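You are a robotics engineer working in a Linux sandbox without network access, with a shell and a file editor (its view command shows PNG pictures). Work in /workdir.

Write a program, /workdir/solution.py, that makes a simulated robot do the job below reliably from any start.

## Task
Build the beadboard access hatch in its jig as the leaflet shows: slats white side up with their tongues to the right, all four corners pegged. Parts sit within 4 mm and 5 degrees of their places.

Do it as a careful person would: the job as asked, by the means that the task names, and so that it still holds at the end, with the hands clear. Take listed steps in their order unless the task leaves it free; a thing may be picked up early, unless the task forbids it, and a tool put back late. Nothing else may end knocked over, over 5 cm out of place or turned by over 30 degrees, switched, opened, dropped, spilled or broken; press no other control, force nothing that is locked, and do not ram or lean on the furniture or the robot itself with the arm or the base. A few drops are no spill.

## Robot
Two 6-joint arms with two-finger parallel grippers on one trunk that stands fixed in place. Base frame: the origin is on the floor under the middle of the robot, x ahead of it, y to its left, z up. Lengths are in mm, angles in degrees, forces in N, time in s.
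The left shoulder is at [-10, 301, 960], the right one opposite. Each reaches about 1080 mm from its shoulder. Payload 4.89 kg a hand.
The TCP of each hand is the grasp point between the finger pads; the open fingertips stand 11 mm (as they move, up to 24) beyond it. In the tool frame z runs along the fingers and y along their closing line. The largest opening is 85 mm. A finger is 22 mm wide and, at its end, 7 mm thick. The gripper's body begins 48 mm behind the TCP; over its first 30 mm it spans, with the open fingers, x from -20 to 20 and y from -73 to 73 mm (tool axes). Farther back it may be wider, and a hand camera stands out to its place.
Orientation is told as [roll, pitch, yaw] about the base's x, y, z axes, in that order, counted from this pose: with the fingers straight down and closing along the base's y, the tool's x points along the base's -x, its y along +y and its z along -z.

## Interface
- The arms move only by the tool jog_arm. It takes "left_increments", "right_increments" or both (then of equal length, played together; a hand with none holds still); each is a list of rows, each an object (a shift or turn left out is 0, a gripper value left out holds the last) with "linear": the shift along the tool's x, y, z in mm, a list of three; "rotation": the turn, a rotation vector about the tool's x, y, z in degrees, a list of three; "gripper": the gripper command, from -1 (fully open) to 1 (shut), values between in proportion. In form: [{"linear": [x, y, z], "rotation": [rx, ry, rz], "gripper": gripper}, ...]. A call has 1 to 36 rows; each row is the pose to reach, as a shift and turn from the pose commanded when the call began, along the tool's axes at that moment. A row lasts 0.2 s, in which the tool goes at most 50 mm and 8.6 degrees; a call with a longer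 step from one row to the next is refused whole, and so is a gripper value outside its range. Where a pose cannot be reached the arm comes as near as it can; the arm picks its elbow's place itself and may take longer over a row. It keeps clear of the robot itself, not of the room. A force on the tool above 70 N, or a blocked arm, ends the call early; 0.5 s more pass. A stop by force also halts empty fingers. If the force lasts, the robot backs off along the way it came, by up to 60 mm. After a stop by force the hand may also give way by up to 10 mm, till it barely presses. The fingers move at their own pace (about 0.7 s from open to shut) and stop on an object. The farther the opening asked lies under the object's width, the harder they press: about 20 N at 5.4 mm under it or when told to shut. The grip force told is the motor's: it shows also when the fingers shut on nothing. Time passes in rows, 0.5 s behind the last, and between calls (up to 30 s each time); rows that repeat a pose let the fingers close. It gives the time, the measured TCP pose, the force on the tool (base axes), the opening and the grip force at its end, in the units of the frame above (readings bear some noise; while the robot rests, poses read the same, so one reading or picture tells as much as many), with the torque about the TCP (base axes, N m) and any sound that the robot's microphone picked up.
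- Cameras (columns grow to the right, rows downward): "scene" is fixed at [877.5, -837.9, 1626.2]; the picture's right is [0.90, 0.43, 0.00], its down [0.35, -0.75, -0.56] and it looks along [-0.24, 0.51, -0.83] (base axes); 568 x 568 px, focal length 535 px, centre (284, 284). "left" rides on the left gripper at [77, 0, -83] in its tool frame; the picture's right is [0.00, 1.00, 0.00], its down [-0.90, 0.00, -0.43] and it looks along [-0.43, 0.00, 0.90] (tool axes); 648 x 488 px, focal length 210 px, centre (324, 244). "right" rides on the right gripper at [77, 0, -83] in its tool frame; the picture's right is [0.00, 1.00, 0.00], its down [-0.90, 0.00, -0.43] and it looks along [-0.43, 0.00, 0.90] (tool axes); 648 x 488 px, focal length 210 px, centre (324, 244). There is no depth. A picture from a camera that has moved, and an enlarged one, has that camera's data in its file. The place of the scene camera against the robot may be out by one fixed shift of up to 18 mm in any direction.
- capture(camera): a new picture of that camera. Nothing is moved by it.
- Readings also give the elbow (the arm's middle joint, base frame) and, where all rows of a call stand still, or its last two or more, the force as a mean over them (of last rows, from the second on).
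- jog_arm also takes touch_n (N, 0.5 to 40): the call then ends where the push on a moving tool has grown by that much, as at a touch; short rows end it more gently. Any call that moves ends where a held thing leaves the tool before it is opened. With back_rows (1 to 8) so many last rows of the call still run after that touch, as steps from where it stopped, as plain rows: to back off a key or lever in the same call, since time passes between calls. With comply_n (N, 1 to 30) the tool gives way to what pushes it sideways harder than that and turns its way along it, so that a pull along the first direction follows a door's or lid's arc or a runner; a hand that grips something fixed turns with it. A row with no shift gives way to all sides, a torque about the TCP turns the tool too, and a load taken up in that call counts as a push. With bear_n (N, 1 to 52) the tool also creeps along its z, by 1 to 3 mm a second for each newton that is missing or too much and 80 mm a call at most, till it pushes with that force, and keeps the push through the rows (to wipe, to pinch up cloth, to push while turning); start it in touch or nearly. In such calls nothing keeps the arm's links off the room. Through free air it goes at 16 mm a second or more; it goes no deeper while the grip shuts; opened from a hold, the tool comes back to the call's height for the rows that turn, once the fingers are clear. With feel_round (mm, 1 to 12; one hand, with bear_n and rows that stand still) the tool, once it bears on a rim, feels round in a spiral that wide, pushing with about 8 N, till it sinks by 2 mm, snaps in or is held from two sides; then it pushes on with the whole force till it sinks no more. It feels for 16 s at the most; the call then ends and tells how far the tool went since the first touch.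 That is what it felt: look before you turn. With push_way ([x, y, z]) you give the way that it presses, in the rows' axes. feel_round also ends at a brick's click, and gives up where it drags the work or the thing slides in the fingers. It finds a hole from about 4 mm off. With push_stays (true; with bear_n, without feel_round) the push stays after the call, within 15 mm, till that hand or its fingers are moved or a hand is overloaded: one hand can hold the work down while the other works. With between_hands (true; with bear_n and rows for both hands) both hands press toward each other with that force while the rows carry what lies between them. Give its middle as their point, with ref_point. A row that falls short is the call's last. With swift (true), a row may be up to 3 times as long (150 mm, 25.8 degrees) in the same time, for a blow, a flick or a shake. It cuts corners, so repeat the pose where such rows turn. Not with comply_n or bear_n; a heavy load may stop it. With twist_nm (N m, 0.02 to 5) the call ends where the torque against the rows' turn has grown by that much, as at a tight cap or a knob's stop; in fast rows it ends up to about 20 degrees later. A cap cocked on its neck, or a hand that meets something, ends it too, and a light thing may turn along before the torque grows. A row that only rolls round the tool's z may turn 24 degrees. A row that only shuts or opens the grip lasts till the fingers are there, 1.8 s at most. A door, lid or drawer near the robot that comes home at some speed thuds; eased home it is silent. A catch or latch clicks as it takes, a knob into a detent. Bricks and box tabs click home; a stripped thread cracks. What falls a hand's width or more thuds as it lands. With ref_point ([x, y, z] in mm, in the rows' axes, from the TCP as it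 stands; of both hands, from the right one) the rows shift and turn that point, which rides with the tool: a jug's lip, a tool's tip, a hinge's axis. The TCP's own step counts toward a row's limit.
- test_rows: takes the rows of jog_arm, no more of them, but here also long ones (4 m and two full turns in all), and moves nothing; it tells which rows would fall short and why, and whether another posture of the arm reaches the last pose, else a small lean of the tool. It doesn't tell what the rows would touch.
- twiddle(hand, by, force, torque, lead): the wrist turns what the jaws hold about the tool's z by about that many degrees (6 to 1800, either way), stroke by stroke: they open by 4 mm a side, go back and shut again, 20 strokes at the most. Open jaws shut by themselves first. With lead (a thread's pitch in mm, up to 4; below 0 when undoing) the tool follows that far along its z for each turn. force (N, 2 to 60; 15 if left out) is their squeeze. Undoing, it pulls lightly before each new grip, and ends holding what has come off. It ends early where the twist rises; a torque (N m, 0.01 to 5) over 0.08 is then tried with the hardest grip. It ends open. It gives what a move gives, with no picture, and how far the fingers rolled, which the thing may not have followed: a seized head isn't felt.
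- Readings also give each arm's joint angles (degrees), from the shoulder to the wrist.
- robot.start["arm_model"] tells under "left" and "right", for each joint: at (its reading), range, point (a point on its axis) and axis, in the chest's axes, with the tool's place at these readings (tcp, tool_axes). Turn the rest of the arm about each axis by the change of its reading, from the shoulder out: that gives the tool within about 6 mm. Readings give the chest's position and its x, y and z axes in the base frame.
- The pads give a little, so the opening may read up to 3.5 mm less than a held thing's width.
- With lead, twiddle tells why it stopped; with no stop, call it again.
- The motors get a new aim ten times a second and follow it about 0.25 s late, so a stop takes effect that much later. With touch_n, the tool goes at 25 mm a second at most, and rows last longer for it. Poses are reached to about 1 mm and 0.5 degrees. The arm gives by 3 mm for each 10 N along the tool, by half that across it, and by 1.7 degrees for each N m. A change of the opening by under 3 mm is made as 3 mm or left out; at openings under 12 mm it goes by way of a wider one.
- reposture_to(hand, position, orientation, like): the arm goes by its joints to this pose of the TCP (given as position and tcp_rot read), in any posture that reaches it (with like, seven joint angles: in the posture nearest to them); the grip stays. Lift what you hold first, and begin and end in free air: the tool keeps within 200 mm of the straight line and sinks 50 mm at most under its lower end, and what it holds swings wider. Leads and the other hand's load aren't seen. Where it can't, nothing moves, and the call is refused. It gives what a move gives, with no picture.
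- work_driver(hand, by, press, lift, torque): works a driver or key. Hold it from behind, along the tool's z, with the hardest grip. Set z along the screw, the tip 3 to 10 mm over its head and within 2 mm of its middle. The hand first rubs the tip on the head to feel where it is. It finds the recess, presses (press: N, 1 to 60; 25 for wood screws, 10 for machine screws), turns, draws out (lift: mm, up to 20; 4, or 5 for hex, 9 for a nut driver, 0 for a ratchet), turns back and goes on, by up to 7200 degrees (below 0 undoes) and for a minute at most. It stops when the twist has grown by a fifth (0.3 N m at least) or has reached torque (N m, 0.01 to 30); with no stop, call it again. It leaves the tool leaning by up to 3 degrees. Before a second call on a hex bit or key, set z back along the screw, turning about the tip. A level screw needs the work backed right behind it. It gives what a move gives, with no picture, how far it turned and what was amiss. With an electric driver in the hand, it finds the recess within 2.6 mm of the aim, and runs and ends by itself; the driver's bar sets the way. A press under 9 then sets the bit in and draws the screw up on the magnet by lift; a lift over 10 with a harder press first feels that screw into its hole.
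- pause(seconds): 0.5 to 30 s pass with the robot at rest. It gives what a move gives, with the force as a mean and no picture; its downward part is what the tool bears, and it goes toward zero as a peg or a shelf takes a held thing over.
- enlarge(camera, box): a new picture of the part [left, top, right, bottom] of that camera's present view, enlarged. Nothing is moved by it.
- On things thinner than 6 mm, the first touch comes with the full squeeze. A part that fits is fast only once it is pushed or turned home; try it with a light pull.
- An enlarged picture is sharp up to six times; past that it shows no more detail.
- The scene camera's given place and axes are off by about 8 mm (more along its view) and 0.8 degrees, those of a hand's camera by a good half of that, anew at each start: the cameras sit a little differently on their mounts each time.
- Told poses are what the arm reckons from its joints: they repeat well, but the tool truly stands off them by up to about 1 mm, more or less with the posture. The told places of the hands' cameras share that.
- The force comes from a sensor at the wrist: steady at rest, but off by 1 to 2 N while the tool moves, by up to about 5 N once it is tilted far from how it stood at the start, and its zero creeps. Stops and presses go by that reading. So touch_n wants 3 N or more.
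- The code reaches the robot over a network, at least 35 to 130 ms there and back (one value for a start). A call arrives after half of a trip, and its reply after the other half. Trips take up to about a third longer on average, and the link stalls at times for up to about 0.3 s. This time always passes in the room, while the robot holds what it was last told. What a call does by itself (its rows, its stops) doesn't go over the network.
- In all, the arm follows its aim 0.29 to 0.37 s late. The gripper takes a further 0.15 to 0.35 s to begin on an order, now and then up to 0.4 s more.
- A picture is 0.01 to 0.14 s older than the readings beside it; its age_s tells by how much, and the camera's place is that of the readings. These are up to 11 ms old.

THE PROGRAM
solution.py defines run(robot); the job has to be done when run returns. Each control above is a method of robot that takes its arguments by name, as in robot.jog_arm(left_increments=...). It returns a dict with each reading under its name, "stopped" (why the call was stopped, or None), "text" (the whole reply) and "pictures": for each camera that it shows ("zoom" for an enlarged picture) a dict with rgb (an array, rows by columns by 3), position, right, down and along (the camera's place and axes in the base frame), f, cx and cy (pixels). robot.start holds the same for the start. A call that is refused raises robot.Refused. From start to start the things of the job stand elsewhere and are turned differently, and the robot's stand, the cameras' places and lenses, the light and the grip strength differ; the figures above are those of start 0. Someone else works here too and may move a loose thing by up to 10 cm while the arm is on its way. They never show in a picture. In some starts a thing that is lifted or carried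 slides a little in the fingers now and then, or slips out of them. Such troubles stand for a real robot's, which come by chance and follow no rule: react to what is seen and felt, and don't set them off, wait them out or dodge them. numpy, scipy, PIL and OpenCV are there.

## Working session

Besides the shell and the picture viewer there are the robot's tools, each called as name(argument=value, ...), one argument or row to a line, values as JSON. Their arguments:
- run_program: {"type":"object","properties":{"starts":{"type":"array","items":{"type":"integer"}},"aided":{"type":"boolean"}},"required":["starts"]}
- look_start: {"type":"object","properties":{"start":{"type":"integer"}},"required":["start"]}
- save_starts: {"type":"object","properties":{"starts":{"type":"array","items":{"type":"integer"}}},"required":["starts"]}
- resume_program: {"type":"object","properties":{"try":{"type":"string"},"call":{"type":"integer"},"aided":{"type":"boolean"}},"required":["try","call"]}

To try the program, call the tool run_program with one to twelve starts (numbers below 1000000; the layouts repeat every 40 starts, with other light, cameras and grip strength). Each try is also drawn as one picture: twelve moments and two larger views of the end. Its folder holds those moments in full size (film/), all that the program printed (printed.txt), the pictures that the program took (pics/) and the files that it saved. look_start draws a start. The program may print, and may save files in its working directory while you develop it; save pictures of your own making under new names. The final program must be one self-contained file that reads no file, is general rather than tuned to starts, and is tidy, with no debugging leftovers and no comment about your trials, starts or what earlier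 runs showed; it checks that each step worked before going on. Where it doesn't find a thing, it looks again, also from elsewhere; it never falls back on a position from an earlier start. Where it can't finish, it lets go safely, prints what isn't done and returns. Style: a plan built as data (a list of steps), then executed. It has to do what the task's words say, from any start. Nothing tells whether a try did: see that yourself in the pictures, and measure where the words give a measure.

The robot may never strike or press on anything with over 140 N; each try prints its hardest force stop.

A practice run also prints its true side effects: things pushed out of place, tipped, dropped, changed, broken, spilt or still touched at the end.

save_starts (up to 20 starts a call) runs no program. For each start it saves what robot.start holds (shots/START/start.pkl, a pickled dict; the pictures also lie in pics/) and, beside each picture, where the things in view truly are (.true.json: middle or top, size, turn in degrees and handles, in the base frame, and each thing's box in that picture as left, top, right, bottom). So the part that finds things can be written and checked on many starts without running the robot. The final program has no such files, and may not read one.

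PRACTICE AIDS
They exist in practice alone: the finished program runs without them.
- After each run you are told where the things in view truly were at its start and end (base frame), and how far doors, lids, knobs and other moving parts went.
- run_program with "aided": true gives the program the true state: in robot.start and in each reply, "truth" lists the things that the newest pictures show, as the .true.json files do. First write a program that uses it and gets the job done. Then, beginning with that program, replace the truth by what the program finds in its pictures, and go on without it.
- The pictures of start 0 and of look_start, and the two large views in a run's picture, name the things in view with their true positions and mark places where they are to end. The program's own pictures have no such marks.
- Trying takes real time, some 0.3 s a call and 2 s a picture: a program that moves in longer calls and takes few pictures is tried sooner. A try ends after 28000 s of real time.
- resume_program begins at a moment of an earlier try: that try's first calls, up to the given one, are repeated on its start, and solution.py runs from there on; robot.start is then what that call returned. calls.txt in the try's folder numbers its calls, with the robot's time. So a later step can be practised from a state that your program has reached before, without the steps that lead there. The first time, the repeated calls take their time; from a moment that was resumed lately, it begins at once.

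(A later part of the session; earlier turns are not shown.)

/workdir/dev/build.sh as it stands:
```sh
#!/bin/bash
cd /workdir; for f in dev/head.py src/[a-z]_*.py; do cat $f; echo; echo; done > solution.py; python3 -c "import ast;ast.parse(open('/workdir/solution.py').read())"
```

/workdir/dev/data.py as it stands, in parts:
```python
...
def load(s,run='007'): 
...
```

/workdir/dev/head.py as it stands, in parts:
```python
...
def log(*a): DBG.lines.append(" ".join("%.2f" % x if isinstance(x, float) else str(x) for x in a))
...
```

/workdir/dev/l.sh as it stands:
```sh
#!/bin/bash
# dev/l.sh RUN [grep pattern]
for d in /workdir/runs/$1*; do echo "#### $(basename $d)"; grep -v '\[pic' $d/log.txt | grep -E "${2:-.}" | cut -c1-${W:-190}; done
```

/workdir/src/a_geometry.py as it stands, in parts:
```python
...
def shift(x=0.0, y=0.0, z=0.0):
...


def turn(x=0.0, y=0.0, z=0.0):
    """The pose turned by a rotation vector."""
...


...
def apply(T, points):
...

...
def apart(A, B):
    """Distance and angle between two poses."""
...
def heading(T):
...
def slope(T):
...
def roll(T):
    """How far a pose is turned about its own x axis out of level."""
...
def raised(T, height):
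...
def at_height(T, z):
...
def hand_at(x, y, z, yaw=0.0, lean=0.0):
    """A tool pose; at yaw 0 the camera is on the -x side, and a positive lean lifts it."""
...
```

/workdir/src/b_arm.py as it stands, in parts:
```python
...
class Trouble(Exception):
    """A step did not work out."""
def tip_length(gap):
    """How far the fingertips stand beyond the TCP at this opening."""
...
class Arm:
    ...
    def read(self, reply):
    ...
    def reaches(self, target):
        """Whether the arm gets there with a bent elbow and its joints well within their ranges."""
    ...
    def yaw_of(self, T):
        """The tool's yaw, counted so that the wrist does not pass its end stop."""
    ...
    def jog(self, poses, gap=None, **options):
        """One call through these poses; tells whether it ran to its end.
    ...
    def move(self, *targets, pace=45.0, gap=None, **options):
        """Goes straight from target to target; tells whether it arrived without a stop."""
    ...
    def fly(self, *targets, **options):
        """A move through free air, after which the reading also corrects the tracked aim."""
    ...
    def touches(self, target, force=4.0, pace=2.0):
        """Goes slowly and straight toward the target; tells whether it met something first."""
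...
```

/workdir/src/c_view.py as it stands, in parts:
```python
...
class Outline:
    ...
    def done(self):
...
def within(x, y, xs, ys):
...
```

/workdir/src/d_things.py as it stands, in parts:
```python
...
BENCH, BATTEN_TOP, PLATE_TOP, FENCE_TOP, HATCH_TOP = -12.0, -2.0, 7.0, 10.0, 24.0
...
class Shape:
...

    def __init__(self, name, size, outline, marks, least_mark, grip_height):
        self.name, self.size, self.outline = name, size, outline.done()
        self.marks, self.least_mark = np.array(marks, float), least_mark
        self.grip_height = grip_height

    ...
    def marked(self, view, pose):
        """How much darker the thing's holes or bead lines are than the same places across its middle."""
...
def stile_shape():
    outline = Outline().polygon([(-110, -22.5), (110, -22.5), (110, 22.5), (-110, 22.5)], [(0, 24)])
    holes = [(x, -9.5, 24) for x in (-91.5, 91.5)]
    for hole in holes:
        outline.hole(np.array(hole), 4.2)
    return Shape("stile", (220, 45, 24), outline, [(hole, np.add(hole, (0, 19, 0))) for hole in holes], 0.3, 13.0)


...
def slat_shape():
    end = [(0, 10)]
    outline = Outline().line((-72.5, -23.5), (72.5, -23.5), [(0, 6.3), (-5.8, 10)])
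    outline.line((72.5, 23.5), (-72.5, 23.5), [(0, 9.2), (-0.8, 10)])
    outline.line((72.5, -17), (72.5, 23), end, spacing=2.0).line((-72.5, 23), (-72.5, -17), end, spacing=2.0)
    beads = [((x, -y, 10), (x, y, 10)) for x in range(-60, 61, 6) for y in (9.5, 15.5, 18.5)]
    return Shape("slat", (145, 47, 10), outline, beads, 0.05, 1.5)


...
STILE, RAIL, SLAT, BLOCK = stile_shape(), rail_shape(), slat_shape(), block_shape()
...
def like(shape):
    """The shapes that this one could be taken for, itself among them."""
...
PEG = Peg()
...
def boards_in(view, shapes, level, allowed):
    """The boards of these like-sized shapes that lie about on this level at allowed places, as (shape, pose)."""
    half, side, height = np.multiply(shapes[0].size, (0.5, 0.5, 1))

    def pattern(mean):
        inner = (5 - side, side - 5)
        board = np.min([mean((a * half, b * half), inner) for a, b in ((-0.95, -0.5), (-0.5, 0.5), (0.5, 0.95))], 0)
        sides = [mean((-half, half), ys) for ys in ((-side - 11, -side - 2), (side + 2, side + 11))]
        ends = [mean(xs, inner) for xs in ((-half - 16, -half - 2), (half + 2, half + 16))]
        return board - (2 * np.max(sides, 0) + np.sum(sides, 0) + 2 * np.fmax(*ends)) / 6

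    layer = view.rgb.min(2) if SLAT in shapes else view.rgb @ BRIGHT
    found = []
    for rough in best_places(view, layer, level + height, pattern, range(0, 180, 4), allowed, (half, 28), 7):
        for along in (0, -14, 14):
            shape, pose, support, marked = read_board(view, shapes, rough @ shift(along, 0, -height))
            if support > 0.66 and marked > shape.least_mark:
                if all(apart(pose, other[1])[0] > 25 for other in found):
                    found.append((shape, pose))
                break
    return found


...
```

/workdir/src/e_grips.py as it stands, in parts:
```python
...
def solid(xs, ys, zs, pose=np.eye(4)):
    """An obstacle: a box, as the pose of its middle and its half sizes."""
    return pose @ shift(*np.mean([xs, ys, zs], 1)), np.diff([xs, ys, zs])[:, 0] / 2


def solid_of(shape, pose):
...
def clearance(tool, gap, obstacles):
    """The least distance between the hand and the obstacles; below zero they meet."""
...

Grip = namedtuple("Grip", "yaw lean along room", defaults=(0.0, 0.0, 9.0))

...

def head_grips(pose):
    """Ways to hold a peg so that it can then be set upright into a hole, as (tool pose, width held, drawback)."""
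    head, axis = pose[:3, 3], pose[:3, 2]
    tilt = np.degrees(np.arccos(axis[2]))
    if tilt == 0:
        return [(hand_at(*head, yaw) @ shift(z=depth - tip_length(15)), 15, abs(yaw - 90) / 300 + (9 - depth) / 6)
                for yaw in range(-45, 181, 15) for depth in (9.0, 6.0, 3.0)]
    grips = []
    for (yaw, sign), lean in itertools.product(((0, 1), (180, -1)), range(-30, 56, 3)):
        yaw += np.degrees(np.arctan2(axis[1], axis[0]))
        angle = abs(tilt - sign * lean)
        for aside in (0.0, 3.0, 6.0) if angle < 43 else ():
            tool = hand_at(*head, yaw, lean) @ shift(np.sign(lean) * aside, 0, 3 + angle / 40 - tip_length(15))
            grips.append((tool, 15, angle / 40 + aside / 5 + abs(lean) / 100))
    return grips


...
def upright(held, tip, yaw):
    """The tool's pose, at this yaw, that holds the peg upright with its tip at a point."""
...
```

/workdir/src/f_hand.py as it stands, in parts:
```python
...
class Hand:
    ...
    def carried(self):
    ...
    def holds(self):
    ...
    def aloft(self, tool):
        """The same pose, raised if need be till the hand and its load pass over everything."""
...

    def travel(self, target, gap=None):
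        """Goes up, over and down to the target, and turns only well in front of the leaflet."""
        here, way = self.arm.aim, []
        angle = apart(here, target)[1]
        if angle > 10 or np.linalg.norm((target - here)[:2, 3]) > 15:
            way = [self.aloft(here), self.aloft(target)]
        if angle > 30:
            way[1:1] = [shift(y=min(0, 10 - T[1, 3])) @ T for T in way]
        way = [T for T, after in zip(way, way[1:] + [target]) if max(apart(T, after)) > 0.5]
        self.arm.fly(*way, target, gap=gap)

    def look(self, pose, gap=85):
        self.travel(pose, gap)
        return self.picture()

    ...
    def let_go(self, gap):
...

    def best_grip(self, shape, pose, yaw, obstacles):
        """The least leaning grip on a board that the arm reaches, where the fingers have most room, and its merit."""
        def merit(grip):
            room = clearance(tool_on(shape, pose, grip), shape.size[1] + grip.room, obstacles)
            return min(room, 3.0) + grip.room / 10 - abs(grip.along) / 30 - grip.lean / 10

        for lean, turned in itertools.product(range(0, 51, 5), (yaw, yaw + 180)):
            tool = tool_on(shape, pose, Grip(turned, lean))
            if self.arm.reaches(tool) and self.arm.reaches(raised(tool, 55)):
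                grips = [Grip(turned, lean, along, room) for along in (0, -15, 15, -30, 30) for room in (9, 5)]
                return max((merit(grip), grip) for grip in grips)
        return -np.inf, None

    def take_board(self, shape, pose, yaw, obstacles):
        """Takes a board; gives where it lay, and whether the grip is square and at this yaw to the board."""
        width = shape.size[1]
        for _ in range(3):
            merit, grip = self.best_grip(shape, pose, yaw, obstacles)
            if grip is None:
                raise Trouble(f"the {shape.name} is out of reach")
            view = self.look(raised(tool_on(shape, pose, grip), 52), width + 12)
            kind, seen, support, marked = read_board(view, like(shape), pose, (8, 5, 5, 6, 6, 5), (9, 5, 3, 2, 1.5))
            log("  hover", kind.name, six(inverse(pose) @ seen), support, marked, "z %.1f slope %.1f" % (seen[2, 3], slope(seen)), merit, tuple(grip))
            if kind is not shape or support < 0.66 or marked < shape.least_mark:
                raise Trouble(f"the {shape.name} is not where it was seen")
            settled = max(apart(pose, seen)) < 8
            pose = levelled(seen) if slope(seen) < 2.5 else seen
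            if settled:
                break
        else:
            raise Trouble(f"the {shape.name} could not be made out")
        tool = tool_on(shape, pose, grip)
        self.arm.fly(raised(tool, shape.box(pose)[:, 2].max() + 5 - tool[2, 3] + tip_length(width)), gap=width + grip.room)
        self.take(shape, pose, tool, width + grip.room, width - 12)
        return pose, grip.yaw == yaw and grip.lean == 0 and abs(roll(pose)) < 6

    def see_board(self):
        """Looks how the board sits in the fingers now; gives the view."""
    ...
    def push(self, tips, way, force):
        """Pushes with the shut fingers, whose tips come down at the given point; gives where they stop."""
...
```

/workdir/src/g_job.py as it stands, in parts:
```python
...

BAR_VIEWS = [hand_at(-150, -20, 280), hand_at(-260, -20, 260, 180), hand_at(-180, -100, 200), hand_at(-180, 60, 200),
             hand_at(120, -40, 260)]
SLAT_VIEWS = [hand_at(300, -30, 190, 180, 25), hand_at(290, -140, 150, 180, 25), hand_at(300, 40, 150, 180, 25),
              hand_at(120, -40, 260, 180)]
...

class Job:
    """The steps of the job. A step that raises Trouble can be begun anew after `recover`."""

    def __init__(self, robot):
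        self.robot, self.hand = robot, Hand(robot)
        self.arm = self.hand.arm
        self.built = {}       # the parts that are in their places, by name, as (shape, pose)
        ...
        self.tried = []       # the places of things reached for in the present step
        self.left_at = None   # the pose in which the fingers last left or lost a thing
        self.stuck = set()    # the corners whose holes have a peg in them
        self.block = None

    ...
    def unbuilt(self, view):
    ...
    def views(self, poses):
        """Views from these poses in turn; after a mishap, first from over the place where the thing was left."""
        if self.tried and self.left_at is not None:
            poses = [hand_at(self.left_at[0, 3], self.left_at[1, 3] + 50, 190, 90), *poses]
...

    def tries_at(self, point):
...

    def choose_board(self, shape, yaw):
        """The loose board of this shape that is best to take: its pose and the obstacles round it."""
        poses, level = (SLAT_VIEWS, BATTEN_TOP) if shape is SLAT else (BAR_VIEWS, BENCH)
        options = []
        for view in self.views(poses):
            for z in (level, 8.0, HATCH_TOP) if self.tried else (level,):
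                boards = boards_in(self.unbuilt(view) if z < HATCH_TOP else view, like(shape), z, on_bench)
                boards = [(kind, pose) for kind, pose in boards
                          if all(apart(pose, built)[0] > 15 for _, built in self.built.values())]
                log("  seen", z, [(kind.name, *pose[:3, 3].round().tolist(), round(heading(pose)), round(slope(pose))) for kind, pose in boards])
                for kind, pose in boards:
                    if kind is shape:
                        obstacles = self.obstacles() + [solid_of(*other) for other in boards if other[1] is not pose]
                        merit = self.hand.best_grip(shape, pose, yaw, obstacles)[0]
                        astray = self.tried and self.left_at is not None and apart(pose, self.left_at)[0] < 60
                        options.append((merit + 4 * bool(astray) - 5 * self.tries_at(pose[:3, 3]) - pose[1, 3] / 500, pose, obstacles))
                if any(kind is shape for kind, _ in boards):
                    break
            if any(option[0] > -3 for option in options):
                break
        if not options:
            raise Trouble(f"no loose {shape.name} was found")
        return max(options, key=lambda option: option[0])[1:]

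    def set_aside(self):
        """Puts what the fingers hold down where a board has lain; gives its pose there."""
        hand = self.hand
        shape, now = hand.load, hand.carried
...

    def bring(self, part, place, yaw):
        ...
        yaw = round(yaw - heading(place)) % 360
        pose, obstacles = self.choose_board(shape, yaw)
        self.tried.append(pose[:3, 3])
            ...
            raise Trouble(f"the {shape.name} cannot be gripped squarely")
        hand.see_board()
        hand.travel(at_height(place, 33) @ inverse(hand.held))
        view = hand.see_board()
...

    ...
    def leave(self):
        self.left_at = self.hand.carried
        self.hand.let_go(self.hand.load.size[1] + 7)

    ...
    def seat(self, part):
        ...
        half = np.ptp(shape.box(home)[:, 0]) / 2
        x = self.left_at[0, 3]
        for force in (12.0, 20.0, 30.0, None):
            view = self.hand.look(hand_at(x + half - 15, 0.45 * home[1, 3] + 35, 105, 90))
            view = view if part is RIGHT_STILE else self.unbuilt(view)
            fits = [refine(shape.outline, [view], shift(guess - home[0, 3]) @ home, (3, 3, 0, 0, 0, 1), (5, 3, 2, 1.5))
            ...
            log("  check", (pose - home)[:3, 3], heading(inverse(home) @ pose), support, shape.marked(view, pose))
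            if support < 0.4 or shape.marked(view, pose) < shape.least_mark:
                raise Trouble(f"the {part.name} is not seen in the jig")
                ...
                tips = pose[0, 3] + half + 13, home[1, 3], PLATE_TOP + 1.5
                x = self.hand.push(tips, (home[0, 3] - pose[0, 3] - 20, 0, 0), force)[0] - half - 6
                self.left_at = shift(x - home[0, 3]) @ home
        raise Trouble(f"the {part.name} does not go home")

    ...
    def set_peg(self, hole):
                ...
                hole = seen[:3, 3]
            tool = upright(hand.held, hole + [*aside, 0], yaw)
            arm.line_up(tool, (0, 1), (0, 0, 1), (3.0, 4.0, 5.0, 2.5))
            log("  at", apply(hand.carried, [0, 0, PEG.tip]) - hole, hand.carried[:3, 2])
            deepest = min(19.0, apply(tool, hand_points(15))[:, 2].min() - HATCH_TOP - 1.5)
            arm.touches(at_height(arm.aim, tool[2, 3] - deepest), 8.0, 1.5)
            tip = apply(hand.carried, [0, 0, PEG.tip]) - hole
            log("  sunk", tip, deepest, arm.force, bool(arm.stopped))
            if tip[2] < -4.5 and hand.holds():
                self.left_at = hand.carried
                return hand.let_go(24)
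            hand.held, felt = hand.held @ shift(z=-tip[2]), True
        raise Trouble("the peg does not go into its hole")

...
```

View /tmp/m.png

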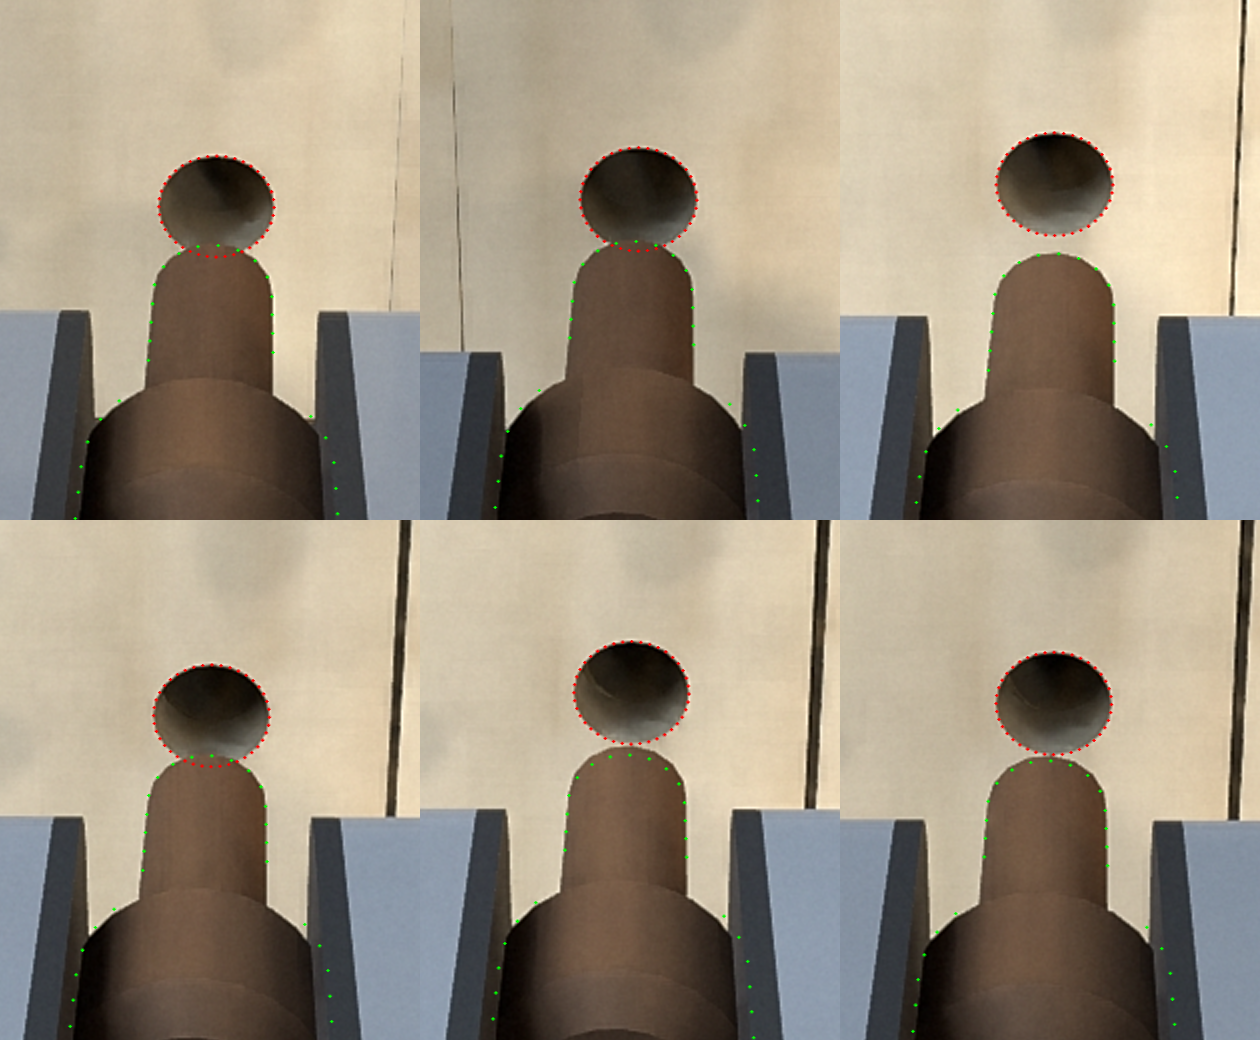

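```bash
cd /workdir && cat > dev/ed.py <<'EOF'
def sub(path, a, b, count=1):
    path='/workdir/src/'+path; s=open(path).read(); assert a in s, (path,a); open(path,'w').write(s.replace(a,b,count))
def between(path, a, b, new):
    path='/workdir/src/'+path; s=open(path).read(); i=s.index(a); j=s.index(b,i) if b else len(s); open(path,'w').write(s[:i]+new+s[j:])
EOF
cd dev && python3 - <<'EOF'
from ed import *
between('f_hand.py','    def travel(','    def look(','''    def travel(self, target, gap=None):
        """Goes up, over and down to the target. The hand turns upright and well in front of the leaflet."""
        arm, way = self.arm, []
        if apart(arm.aim, target)[1] > 10 or np.linalg.norm((target - arm.aim)[:2, 3]) > 15:
            way = [self.aloft(arm.aim), self.aloft(target)]
        if abs(arm.yaw_of(target) - arm.yaw_of(arm.aim)) > 30:
            way[1:1] = [self.aloft(hand_at(min(T[0, 3], 300), min(T[1, 3], 10), T[2, 3], arm.yaw_of(T))) for T in way]
        way = [T for T, after in zip(way, way[1:] + [target]) if max(apart(T, after)) > 0.5]
        arm.fly(*way, target, gap=gap)

''')
between('f_hand.py','    def best_grip(','    def take_board(','''    def within_reach(self, shape, pose):
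        tool = hand_at(*pose[:3, 3]) @ shift(z=-tip_length(shape.size[1]))
        return self.arm.reaches(tool) and self.arm.reaches(raised(tool, 70))

    def draw_nearer(self, shape, pose):
        """Sets two fingertips lightly on a board that is too far off to grip, and draws it toward the bench's front."""
        arm = self.arm
        way = next((way for way in range(20, 240, 20) if self.within_reach(shape, shift(y=15 - way) @ pose)), 120)
        along = (heading(pose) + 90) % 180 - 90
        for lean, skew in itertools.product(range(20, 51, 5), (0, 20)):
            opening = 46 if skew == 0 and abs(along) < 25 else 14
            yaw = -90 - skew + along * (abs(along) < 25)
            tool = hand_at(*apply(pose, (0, 0, shape.size[2])), yaw, lean) @ shift(11, 0, -tip_length(opening))
            if (skew == 0 or lean == 50) and arm.reaches(tool) and arm.reaches(self.aloft(tool)):
                break
        else:
            raise Trouble(f"the {shape.name} is out of reach")
        self.travel(raised(tool, 18), opening)
        if not arm.touches(raised(tool, -9), 4.0):
            raise Trouble(f"the {shape.name} is not where it was seen")
        log("  drawing", lean, skew, way, arm.pose[2, 3] - tool[2, 3], arm.force)
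        arm.move(raised(arm.aim, -1.5))
        log("    pressed", arm.pose[2, 3] - tool[2, 3], arm.force)
        arm.touches(shift(y=-way) @ arm.aim, 15.0, 5.0)
        log("    drawn", (arm.pose - tool)[:3, 3], arm.force, arm.stopped)
        arm.fly(self.aloft(arm.aim))

''')
between('f_hand.py','    def take_board(','            view = self.look(raised(tool_on','''    def take_board(self, shape, pose, yaw, obstacles):
        """Takes a board with the hand at this yaw to it; gives where it lay."""
        width = shape.size[1]
        for _ in range(3):
            merit, grip = best_grip(shape, pose, yaw, obstacles)
''')
sub('f_hand.py','''        return pose, grip.yaw == yaw and grip.lean == 0 and abs(roll(pose)) < 6
''','''        return pose
''')
sub('f_hand.py','support < 0.66 or marked < shape.least_mark:','support < 0.66 or marked < shape.clear_mark:')
between('e_grips.py','Grip = namedtuple','def head_grips(','''Grip = namedtuple("Grip", "yaw along room")


def tool_on(shape, pose, grip):
    """The tool's pose for a grip on a board's long edges: the closing line level, the fingertips at its grip height."""
    _, width, height = shape.size
    low = height / 2 + width / 2 * abs(np.sin(np.radians(roll(pose))))
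    middle = pose @ shift(z=height / 2) @ turn(x=-roll(pose))
    return middle @ hand_at(grip.along, 0, shape.grip_height - low + tip_length(width), grip.yaw)


def best_grip(shape, pose, yaw, obstacles):
    """The grip near a board's middle that leaves the fingers most room, with its merit."""
    def merit(grip):
        room = clearance(tool_on(shape, pose, grip), shape.size[1] + grip.room, obstacles)
        return min(room, 3.0) + grip.room / 10 - abs(grip.along) / 30

    grips = [Grip(yaw, along, room) for along in (0, -15, 15, -30, 30) for room in (9, 5)]
    return max((merit(grip), grip) for grip in grips)


''')
sub('d_things.py','''    def __init__(self, name, size, outline, marks, least_mark, grip_height):
        self.name, self.size, self.outline = name, size, outline.done()
        self.marks, self.least_mark = np.array(marks, float), least_mark
''','''    def __init__(self, name, size, outline, marks, clear_mark, grip_height):
        self.name, self.size, self.outline = name, size, outline.done()
        self.marks, self.clear_mark = np.array(marks, float), clear_mark
''')
sub('d_things.py',', 0.3, 13.0)',', 0.45, 13.0)',2)
sub('d_things.py',', 0.05, 1.5)',', 0.13, 1.5)')
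sub('d_things.py','marked > shape.least_mark:','marked > 0.5 * shape.clear_mark:')
sub('d_things.py','''                    found.append((shape, pose))
''','''                    found.append((shape, pose))
                    log("    board", shape.name, support, marked)
''')
sub('g_job.py','shape.marked(view, pose) < shape.least_mark:','shape.marked(view, pose) < 0.5 * shape.clear_mark:')
between('g_job.py','    def choose_board(','    def set_aside(','''    def choose_board(self, shape, yaw):
        """The loose board of this shape that is best to take: its pose and the obstacles round it."""
        poses, level = (SLAT_VIEWS, BATTEN_TOP) if shape is SLAT else (BAR_VIEWS, BENCH)
        astray = self.left_at is not None
        options = []
        for view in self.views(poses):
            for z in (level, 8.0, HATCH_TOP) if astray else (level,):
                boards = boards_in(self.unbuilt(view) if z < HATCH_TOP else view, like(shape), z, on_bench)
                boards = [(kind, pose) for kind, pose in boards
                          if all(apart(pose, built)[0] > 15 for _, built in self.built.values())]
                log("  seen", z, [(kind.name, *pose[:3, 3].round().tolist(), round(heading(pose)), round(slope(pose))) for kind, pose in boards])
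                for kind, pose in boards:
                    if kind is shape:
                        obstacles = self.obstacles() + [solid_of(*other) for other in boards if other[1] is not pose]
                        merit = best_grip(shape, pose, yaw, obstacles)[0] if self.hand.within_reach(shape, pose) else -1
                        merit += 4 * in_the_way(pose) - 5 * self.tries_at(pose[:3, 3]) - pose[1, 3] / 500
                        options.append((merit, pose, obstacles))
                if any(kind is shape for kind, _ in boards):
                    break
            if any(merit > -3 for merit, _, _ in options):
                break
        if not options:
            raise Trouble(f"no loose {shape.name} was found")
        return max(options, key=lambda option: option[0])[1:]

''')
between('g_job.py','        pose, obstacles = self.choose_board(shape, yaw)','        hand.see_board()\n        hand.travel','''        for _ in range(4):
            pose, obstacles = self.choose_board(shape, yaw)
            self.left_at = None
            if hand.within_reach(shape, pose):
                break
            hand.draw_nearer(shape, pose)
        else:
            raise Trouble(f"the {shape.name} cannot be drawn within reach")
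        self.tried.append(pose[:3, 3])
        pose = hand.take_board(shape, pose, yaw, obstacles)
        if abs(roll(pose)) > 6:
            hand.take_board(shape, self.set_aside(), yaw, self.obstacles())
        elif slope(pose) < 2.5 and pose[2, 3] < BATTEN_TOP + 2 and not in_the_way(pose):
            self.vacated.append((shape, pose))
''')
sub('g_job.py','''class Job:''','''def in_the_way(pose):
    """Whether a thing lies on the jig or in front of it."""
    return bool(within(*pose[:2, 3], (-40, 320), (-260, 175)))


class Job:''')
sub('g_job.py','if self.tried and self.left_at is not None:','if self.left_at is not None:')
sub('g_job.py','''        self.left_at = None   # the pose in which the fingers last left or lost a thing
''','''        self.left_at = None   # where the fingers lost or put down a thing that is yet to be built in
        self.released = None  # where they let go of the part that is yet to be seated
''')
sub('g_job.py','''        self.left_at = self.hand.carried
        self.hand.let_go(self.hand.load.size[1] + 7)''','''        self.released, self.left_at = self.hand.carried[0, 3], None
        self.hand.let_go(self.hand.load.size[1] + 7)''')
sub('g_job.py','''        x = self.left_at[0, 3]
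        for force in (12.0, 20.0, 30.0, None):
''','''        for force in (12.0, 20.0, 30.0, None):
            x = self.released
''')
sub('g_job.py','''                x = self.hand.push(tips, (home[0, 3] - pose[0, 3] - 20, 0, 0), force)[0] - half - 6
                self.left_at = shift(x - home[0, 3]) @ home
''','''                self.released = self.hand.push(tips, (home[0, 3] - pose[0, 3] - 20, 0, 0), force)[0] - half - 6
''')
sub('g_job.py','''            arm.touches(at_height(arm.aim, tool[2, 3] - deepest), 8.0, 1.5)
            tip = apply(hand.carried, [0, 0, PEG.tip]) - hole
            log("  sunk", tip, deepest, arm.force, bool(arm.stopped))
            if tip[2] < -4.5 and hand.holds():
                self.left_at = hand.carried
                return hand.let_go(24)
''','''            arm.touches(at_height(arm.aim, tool[2, 3] - deepest), 12.0, 1.5)
            tip = apply(hand.carried, [0, 0, PEG.tip]) - hole
            log("  sunk", tip, deepest, arm.force, bool(arm.stopped))
            if tip[2] > -4.5:
                arm.jog([arm.aim] * 2, bear_n=12, feel_round=3, push_way=(-arm.aim[2, :3]).tolist())
                tip = apply(hand.carried, [0, 0, PEG.tip]) - hole
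                log("  felt", tip, arm.force, arm.stopped)
            if tip[2] < -4.5 and hand.holds():
                self.left_at = None
                return hand.let_go(24)
''')
sub('g_job.py','''            tool = upright(hand.held, hole + [*aside, 0], yaw)
''','''            tool = upright(hand.held, hole + [*aside, 0] + TESTOFF, yaw)
''')
sub('g_job.py','BAR_VIEWS =','TESTOFF = np.array([1.6, 0, 0])\nBAR_VIEWS =')
EOF
cd ..; dev/build.sh
```

```text
(no output)
```

run_program(
  starts=[46,57,67,76,42,55],
)

```text
start 46: the program ran to its end; ended at 710 s after 329 calls; force stops 0; side effects: none; picture: runs/014_start46/film.png
truly, at the start (base frame, mm): grooved stile middle [433.0, -10.0, 752.0], turned 39.0 degrees; tenoned rail middle [571.0, 76.0, 752.0], turned -45.0 degrees; grooved stile middle [540.0, 0.0, 752.0], turned 41.0 degrees; tenoned rail middle [664.0, 113.0, 752.0], turned -62.0 degrees; beadboard slat middle [912.0, -466.0, 755.0], turned 45.0 degrees; button peg middle [688.0, -224.0, 757.0], turned -56.0 degrees; beadboard slat middle [960.0, -418.0, 755.0], turned 47.0 degrees; button peg middle [681.0, -307.0, 747.0], turned 111.0 degrees; beadboard slat middle [1021.0, -357.0, 755.0], turned 45.0 degrees; button peg middle [833.0, -392.0, 757.0], turned -177.0 degrees; beadboard slat middle [1076.0, -303.0, 755.0], turned 45.0 degrees; button peg middle [801.0, -323.0, 753.0], turned -77.0 degrees; leaflet middle [921.0, 147.0, 873.0], turned -48.0 degrees
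truly, at the end (base frame, mm): grooved stile middle [719.0, -55.0, 764.0], turned -45.0 degrees; tenoned rail middle [731.0, -190.0, 764.0], turned -45.0 degrees; grooved stile middle [865.0, -201.0, 764.0], turned 135.0 degrees; tenoned rail middle [854.0, -66.0, 764.0], turned 135.0 degrees; beadboard slat middle [747.0, -82.0, 764.0], turned -45.0 degrees; button peg middle [923.0, -129.0, 770.0], turned -57.0 degrees; beadboard slat middle [777.0, -112.0, 764.0], turned -45.0 degrees; button peg middle [791.0, 3.0, 770.0], turned -90.0 degrees; beadboard slat middle [807.0, -141.0, 764.0], turned -45.0 degrees; button peg middle [794.0, -259.0, 770.0], turned -168.0 degrees; beadboard slat middle [837.0, -171.0, 764.0], turned -45.0 degrees; button peg middle [662.0, -127.0, 770.0], turned -88.0 degrees; leaflet middle [921.0, 147.0, 873.0], turned -48.0 degrees
Trouble with 'slide in slat 3': the hand was stopped on its way: stopped in row 5 (right hand): the held thing left the tool; the commanded pose is now the measured one

start 57: the program ran to its end; ended at 712 s after 340 calls; force stops 0; side effects: none; picture: runs/014_start57/film.png
truly, at the start (base frame, mm): grooved stile middle [462.0, 38.0, 752.0], turned 49.0 degrees; tenoned rail middle [557.0, 150.0, 752.0], turned -46.0 degrees; grooved stile middle [499.0, 117.0, 752.0], turned 44.0 degrees; tenoned rail middle [648.0, 226.0, 752.0], turned -32.0 degrees; beadboard slat middle [912.0, -396.0, 755.0], turned 45.0 degrees; button peg middle [631.0, -141.0, 762.0], turned -45.0 degrees; beadboard slat middle [967.0, -341.0, 755.0], turned 45.0 degrees; button peg middle [661.0, -123.0, 746.0], turned 13.0 degrees; beadboard slat middle [1021.0, -287.0, 755.0], turned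 45.0 degrees; button peg middle [747.0, -223.0, 757.0], turned -89.0 degrees; beadboard slat middle [1076.0, -232.0, 755.0], turned 45.0 degrees; button peg middle [849.0, -248.0, 757.0], turned -93.0 degrees; leaflet middle [956.0, 190.0, 873.0], turned -40.0 degrees
truly, at the end (base frame, mm): grooved stile middle [720.0, 15.0, 764.0], turned -45.0 degrees; tenoned rail middle [731.0, -120.0, 764.0], turned -45.0 degrees; grooved stile middle [866.0, -131.0, 764.0], turned 135.0 degrees; tenoned rail middle [855.0, 4.0, 764.0], turned 135.0 degrees; beadboard slat middle [748.0, -12.0, 764.0], turned -45.0 degrees; button peg middle [662.0, -57.0, 770.0], turned -56.0 degrees; beadboard slat middle [778.0, -41.0, 764.0], turned -45.0 degrees; button peg middle [902.0, -56.0, 782.0], turned 30.0 degrees; beadboard slat middle [808.0, -71.0, 764.0], turned -45.0 degrees; button peg middle [792.0, 73.0, 770.0], turned -90.0 degrees; beadboard slat middle [838.0, -101.0, 764.0], turned -45.0 degrees; button peg middle [794.0, -189.0, 770.0], turned -96.0 degrees; leaflet middle [956.0, 190.0, 873.0], turned -40.0 degrees

start 67: the program ran to its end; ended at 905 s after 412 calls; force stops 0; side effects: none; picture: runs/014_start67/film.png
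truly, at the start (base frame, mm): grooved stile middle [448.0, 65.0, 752.0], turned 41.0 degrees; tenoned rail middle [557.0, 158.0, 752.0], turned 143.0 degrees; grooved stile middle [516.0, 92.0, 752.0], turned 45.0 degrees; tenoned rail middle [679.0, 239.0, 752.0], turned 125.0 degrees; beadboard slat middle [912.0, -396.0, 755.0], turned 45.0 degrees; button peg middle [592.0, -77.0, 757.0], turned -84.0 degrees; beadboard slat middle [967.0, -341.0, 755.0], turned 45.0 degrees; button peg middle [726.0, -189.0, 746.0], turned -179.0 degrees; beadboard slat middle [1021.0, -287.0, 755.0], turned 45.0 degrees; button peg middle [726.0, -254.0, 757.0], turned -29.0 degrees; beadboard slat middle [1076.0, -232.0, 755.0], turned 45.0 degrees; button peg middle [849.0, -248.0, 757.0], turned 154.0 degrees; leaflet middle [940.0, 221.0, 873.0], turned -48.0 degrees
truly, at the end (base frame, mm): grooved stile middle [719.0, 16.0, 764.0], turned -45.0 degrees; tenoned rail middle [730.0, -118.0, 764.0], turned -45.0 degrees; grooved stile middle [866.0, -131.0, 764.0], turned 136.0 degrees; tenoned rail middle [854.0, 6.0, 764.0], turned 135.0 degrees; beadboard slat middle [747.0, -11.0, 764.0], turned -45.0 degrees; button peg middle [790.0, 74.0, 770.0], turned -80.0 degrees; beadboard slat middle [777.0, -41.0, 764.0], turned -45.0 degrees; button peg middle [795.0, -189.0, 786.0], turned -83.0 degrees; beadboard slat middle [806.0, -71.0, 764.0], turned -45.0 degrees; button peg middle [922.0, -58.0, 770.0], turned -89.0 degrees; beadboard slat middle [836.0, -101.0, 764.0], turned -45.0 degrees; button peg middle [661.0, -55.0, 770.0], turned 148.0 degrees; finished sample shelf middle [1245.0, -155.0, 792.0], turned 135.0 degrees; leaflet middle [940.0, 221.0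, 873.0], turned -48.0 degrees
Trouble with 'peg the far left corner': the peg cannot be gripped by its head
Trouble with 'peg the far right corner': the fingers met something on their way down
Trouble with 'peg the near right corner': the fingers met something on their way down
Trouble with 'peg the near right corner': the fingers met something on their way down
Trouble with 'peg the near right corner': the fingers met something on their way down
Trouble with 'peg the near right corner': the fingers met something on their way down
Trouble with 'peg the near right corner': the fingers met something on their way down
Not done: peg the near right corner

start 76: the program ran to its end; ended at 715 s after 337 calls; force stops 0; side effects: none; picture: runs/014_start76/film.png
truly, at the start (base frame, mm): grooved stile middle [490.0, 8.0, 752.0], turned 50.0 degrees; tenoned rail middle [587.0, 146.0, 752.0], turned -43.0 degrees; grooved stile middle [508.0, 103.0, 752.0], turned 44.0 degrees; tenoned rail middle [639.0, 198.0, 752.0], turned -47.0 degrees; beadboard slat middle [858.0, -368.0, 754.0], turned 49.0 degrees; button peg middle [594.0, -88.0, 757.0], turned -23.0 degrees; beadboard slat middle [925.0, -296.0, 754.0], turned 36.0 degrees; button peg middle [615.0, -172.0, 757.0], turned 5.0 degrees; beadboard slat middle [1021.0, -287.0, 755.0], turned 45.0 degrees; button peg middle [777.0, -293.0, 757.0], turned -14.0 degrees; beadboard slat middle [1057.0, -169.0, 754.0], turned 49.0 degrees; button peg middle [732.0, -246.0, 756.0], turned 124.0 degrees; leaflet middle [798.0, 266.0, 873.0], turned -39.0 degrees
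truly, at the end (base frame, mm): grooved stile middle [719.0, 15.0, 764.0], turned -45.0 degrees; tenoned rail middle [731.0, -119.0, 764.0], turned -45.0 degrees; grooved stile middle [866.0, -129.0, 764.0], turned 136.0 degrees; tenoned rail middle [854.0, 5.0, 764.0], turned 135.0 degrees; beadboard slat middle [747.0, -11.0, 764.0], turned -45.0 degrees; button peg middle [795.0, -188.0, 770.0], turned -30.0 degrees; beadboard slat middle [777.0, -41.0, 764.0], turned -45.0 degrees; button peg middle [923.0, -58.0, 770.0], turned 0.0 degrees; beadboard slat middle [807.0, -71.0, 764.0], turned -45.0 degrees; button peg middle [662.0, -56.0, 770.0], turned -3.0 degrees; beadboard slat middle [837.0, -101.0, 764.0], turned -45.0 degrees; button peg middle [791.0, 74.0, 770.0], turned 57.0 degrees

start 42: the program ran to its end; ended at 650 s after 322 calls; force stops 0; side effects: none; picture: runs/014_start42/film.png
truly, at the start (base frame, mm): grooved stile middle [407.0, -55.0, 752.0], turned 42.0 degrees; tenoned rail middle [565.0, 37.0, 752.0], turned -44.0 degrees; grooved stile middle [481.0, -14.0, 752.0], turned 45.0 degrees; tenoned rail middle [590.0, 136.0, 752.0], turned 143.0 degrees; beadboard slat middle [783.0, -458.0, 751.0], turned 38.0 degrees; button peg middle [595.0, -247.0, 762.0], turned -45.0 degrees; beadboard slat middle [931.0, -447.0, 755.0], turned 45.0 degrees; button peg middle [634.0, -255.0, 757.0], turned 71.0 degrees; beadboard slat middle [986.0, -393.0, 755.0], turned 45.0 degrees; button peg middle [537.0, -253.0, 757.0], turned 14.0 degrees; beadboard slat middle [1077.0, -303.0, 751.0], turned 44.0 degrees; button peg middle [583.0, -297.0, 757.0], turned -33.0 degrees; leaflet middle [865.0, 75.0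, 873.0], turned -45.0 degrees
truly, at the end (base frame, mm): grooved stile middle [684.0, -90.0, 764.0], turned -45.0 degrees; tenoned rail middle [695.0, -225.0, 764.0], turned -45.0 degrees; grooved stile middle [829.0, -236.0, 764.0], turned 135.0 degrees; tenoned rail middle [818.0, -101.0, 764.0], turned 135.0 degrees; beadboard slat middle [712.0, -118.0, 764.0], turned -45.0 degrees; button peg middle [627.0, -162.0, 770.0], turned -57.0 degrees; beadboard slat middle [742.0, -148.0, 764.0], turned -45.0 degrees; button peg middle [756.0, -32.0, 770.0], turned 72.0 degrees; beadboard slat middle [772.0, -178.0, 764.0], turned -45.0 degrees; button peg middle [758.0, -294.0, 770.0], turned 11.0 degrees; beadboard slat middle [801.0, -208.0, 764.0], turned -45.0 degrees; button peg middle [887.0, -164.0, 770.0], turned -29.0 degrees; leaflet middle [865.0, 75.0, 873.0], turned -45.0 degrees
Trouble with 'peg the far right corner': the fingers met something on their way down

start 55: the program ran to its end; ended at 650 s after 324 calls; force stops 0; side effects: none; picture: runs/014_start55/film.png
truly, at the start (base frame, mm): grooved stile middle [502.0, -85.0, 752.0], turned 57.0 degrees; tenoned rail middle [571.0, 76.0, 752.0], turned -45.0 degrees; grooved stile middle [522.0, 28.0, 752.0], turned 50.0 degrees; tenoned rail middle [636.0, 140.0, 752.0], turned -34.0 degrees; beadboard slat middle [912.0, -466.0, 755.0], turned 45.0 degrees; button peg middle [694.0, -227.0, 757.0], turned 66.0 degrees; beadboard slat middle [967.0, -412.0, 755.0], turned 45.0 degrees; button peg middle [612.0, -228.0, 757.0], turned 23.0 degrees; beadboard slat middle [1020.0, -358.0, 755.0], turned 47.0 degrees; button peg middle [682.0, -263.0, 762.0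], turned -45.0 degrees; beadboard slat middle [1061.0, -236.0, 754.0], turned 42.0 degrees; button peg middle [706.0, -317.0, 757.0], turned -11.0 degrees; leaflet middle [941.0, 99.0, 873.0], turned -51.0 degrees
truly, at the end (base frame, mm): grooved stile middle [720.0, -55.0, 764.0], turned -44.0 degrees; tenoned rail middle [732.0, -191.0, 764.0], turned -45.0 degrees; grooved stile middle [867.0, -201.0, 764.0], turned 135.0 degrees; tenoned rail middle [855.0, -66.0, 764.0], turned 135.0 degrees; beadboard slat middle [747.0, -83.0, 764.0], turned -45.0 degrees; button peg middle [663.0, -128.0, 770.0], turned 61.0 degrees; beadboard slat middle [777.0, -113.0, 764.0], turned -45.0 degrees; button peg middle [796.0, -259.0, 770.0], turned 24.0 degrees; beadboard slat middle [807.0, -142.0, 764.0], turned -45.0 degrees; button peg middle [791.0, 3.0, 770.0], turned -60.0 degrees; beadboard slat middle [837.0, -172.0, 764.0], turned -45.0 degrees; button peg middle [924.0, -128.0, 770.0], turned 0.0 degrees; leaflet middle [941.0, 99.0, 873.0], turned -51.0 degrees
```

```bash
cd /workdir; dev/l.sh 014 'drawing|  pressed -|drawn|TROUBLE|felt \['
```

```text
#### 014_start42
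  drawing 20 0 40 -2.55 [0.07 0.07 0.  ]
    pressed -2.55 [0.07 0.21 3.3 ]
    drawn [  0.38 -39.67  -2.45] [-0.28  1.56  2.5 ] None
  drawing 40 0 160 -1.66 [ 1.27  1.13 -1.1 ]
    pressed -1.66 [0.35 0.35 1.9 ]
    drawn [   0.56 -159.27    0.64] [0.99 1.84 5.7 ] None
  felt [  1.68   1.2  -22.14] [-0.54 -0.4   6.25] stopped in row 2 (right hand): it sank and bears again, or is held from two sides; the commanded pose is now the measured one
  TROUBLE the fingers met something on their way down [264.19  68.11  41.68] 0.00
  felt [ -0.22   1.07 -18.36] [-0.4  -0.14  6.69] stopped in row 2 (right hand): it sank and bears again, or is held from two sides; the commanded pose is now the measured one
#### 014_start46
  drawing 20 0 100 -3.05 [0.42 0.57 1.3 ]
    pressed -3.15 [-0.07  0.49  4.3 ]
    drawn [ -0.12 -99.53  -2.95] [-0.14  1.84  2.5 ] None
  TROUBLE the hand was stopped on its way: stopped in row 5 (right hand): the held thing left the tool; the commanded pose is now the measured one [ 308.54 -100.32   65.37] 35.10
  drawing 40 0 180 -2.24 [1.27 0.71 0.9 ]
    pressed -2.24 [1.13 0.57 3.7 ]
    drawn [  -0.05 -179.86   -2.14] [1.34 3.18 3.2 ] None
  felt [  0.3    1.21 -16.48] [0.72 0.23 7.04] stopped in row 2 (right hand): it sank and bears again, or is held from two sides; the commanded pose is now the measured one
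  felt [  1.04   0.34 -18.79] [ 0.48 -1.17  5.73] stopped in row 2 (right hand): it sank and bears again, or is held from two sides; the commanded pose is now the measured one
  felt [ -0.63   0.55 -14.25] [1.19 0.41 7.02] stopped in row 2 (right hand): it sank and bears again, or is held from two sides; the commanded pose is now the measured one
  felt [  1.25   0.15 -17.8 ] [-0.15 -0.99  5.87] stopped in row 2 (right hand): it sank and bears again, or is held from two sides; the commanded pose is now the measured one
#### 014_start55
  drawing 20 0 100 -1.64 [0.07 0.21 0.5 ]
    pressed -1.64 [-0.78  0.21  3.2 ]
    drawn [  0.25 -99.21  -1.74] [-0.56  2.12  3.6 ] None
  drawing 35 0 160 -2.06 [-0.42  1.13  1.2 ]
    pressed -2.06 [-0.64  0.92  3.7 ]
    drawn [  -0.3  -159.28   -2.16] [0.5  3.18 4.1 ] None
  felt [  0.07   0.98 -18.97] [ 0.01 -1.02  6.31] stopped in row 2 (right hand): it sank and bears again, or is held from two sides; the commanded pose is now the measured one
  felt [  0.71  -2.09 -20.35] [-0.57 -1.24  5.87] stopped in row 2 (right hand): it sank and bears again, or is held from two sides; the commanded pose is now the measured one
  felt [  2.54   1.96 -20.5 ] [-1.5  -0.27  6.41] stopped in row 2 (right hand): it sank and bears again, or is held from two sides; the commanded pose is now the measured one
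#### 014_start57
  drawing 20 0 100 -1.72 [-0.35 -1.06  1.  ]
    pressed -1.82 [-1.05 -2.34  2.9 ]
    drawn [  0.04 -98.88  -1.72] [-0.71 -0.    3.3 ] None
  drawing 40 0 180 -2.23 [ 0.72 -1.98  0.6 ]
    pressed -2.23 [ 0.22 -2.62  3.3 ]
    drawn [  -0.76 -178.97   -2.03] [0.35 0.5  3.9 ] None
  felt [  0.05  -0.62 -19.08] [-0.75 -0.8   7.5 ] stopped in row 2 (right hand): it sank and bears again, or is held from two sides; the commanded pose is now the measured one
  felt [-10.15  -8.35  -4.53] [-0.91 -0.93  7.95] None
  felt [  0.13   1.12 -18.84] [-0.43 -1.08  7.31] stopped in row 2 (right hand): it sank and bears again, or is held from two sides; the commanded pose is now the measured one
#### 014_start67
  drawing 20 0 20 -0.73 [-0.64  0.07  1.8 ]
    pressed -0.73 [-0.85 -0.28  4.6 ]
    drawn [ -0.32 -18.78  -0.73] [-0.99  1.84  3.7 ] None
  drawing 20 0 100 -1.47 [-0.92  0.64  1.7 ]
    pressed -1.57 [-1.77 -0.35  3.7 ]
    drawn [ -0.61 -99.55  -1.87] [-1.13  2.69  4.9 ] None
  drawing 40 0 180 -1.68 [-1.27  0.14  2.3 ]
    pressed -1.78 [-1.41 -0.14  4.8 ]
    drawn [  -0.27 -179.39   -1.88] [-0.99  2.12  6.3 ] None
  TROUBLE the peg cannot be gripped by its head [-167.88  -89.91   40.11] 25.30
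  felt [ -0.64 -10.41  -2.26] [-0.92  0.17  8.14] None
  felt [-2.44 -3.1  -0.99] [-0.7  -0.81  8.3 ] None
  felt [-0.91  0.12 -1.  ] [-1.18 -0.5   8.19] None
  felt [ 5.85 -0.44 -7.88] [-1.71 -0.21  7.76] stopped in row 2 (right hand): it sank and bears again, or is held from two sides; the commanded pose is now the measured one
  TROUBLE the fingers met something on their way down [263.23  68.55  42.61] 0.00
  felt [ -0.65  -0.25 -18.02] [-0.18 -0.01  7.67] stopped in row 2 (right hand): it sank and bears again, or is held from two sides; the commanded pose is now the measured one
  felt [ 4.73  3.12 -6.36] [-1.42 -0.4   8.39] stopped in row 2 (right hand): it sank and bears again, or is held from two sides; the commanded pose is now the measured one
  TROUBLE the fingers met something on their way down [263.87 -68.2   42.21] 0.00
  TROUBLE the fingers met something on their way down [263.87 -68.06  42.11] 0.00
  TROUBLE the fingers met something on their way down [264.08 -67.99  42.31] 0.00
  TROUBLE the fingers met something on their way down [264.15 -68.49  42.31] 0.00
  TROUBLE the fingers met something on their way down [264.22 -68.27  42.01] 0.00
#### 014_start76
  drawing 20 0 100 -1.94 [1.34 1.2  0.  ]
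    pressed -1.94 [0.92 0.64 2.2 ]
    drawn [ -0.11 -99.42  -1.74] [1.34 3.04 2.7 ] None
  drawing 40 0 160 -2.59 [ 1.27  1.13 -1.2 ]
    pressed -2.69 [0.71 0.43 1.5 ]
    drawn [  -0.56 -159.54   -2.59] [1.27 3.4  1.3 ] None
  felt [ -7.73 -13.8   -1.4 ] [-0.26  0.66  7.91] None
  felt [-7.81 -9.53 -1.7 ] [-0.45  0.37  7.92] None
  felt [ 3.38 -1.72 -7.99] [-0.69  0.52  7.79] stopped in row 2 (right hand): it sank and bears again, or is held from two sides; the commanded pose is now the measured one
  felt [  1.13  -1.   -17.71] [-0.83  0.25  7.18] stopped in row 2 (right hand): it sank and bears again, or is held from two sides; the commanded pose is now the measured one
```

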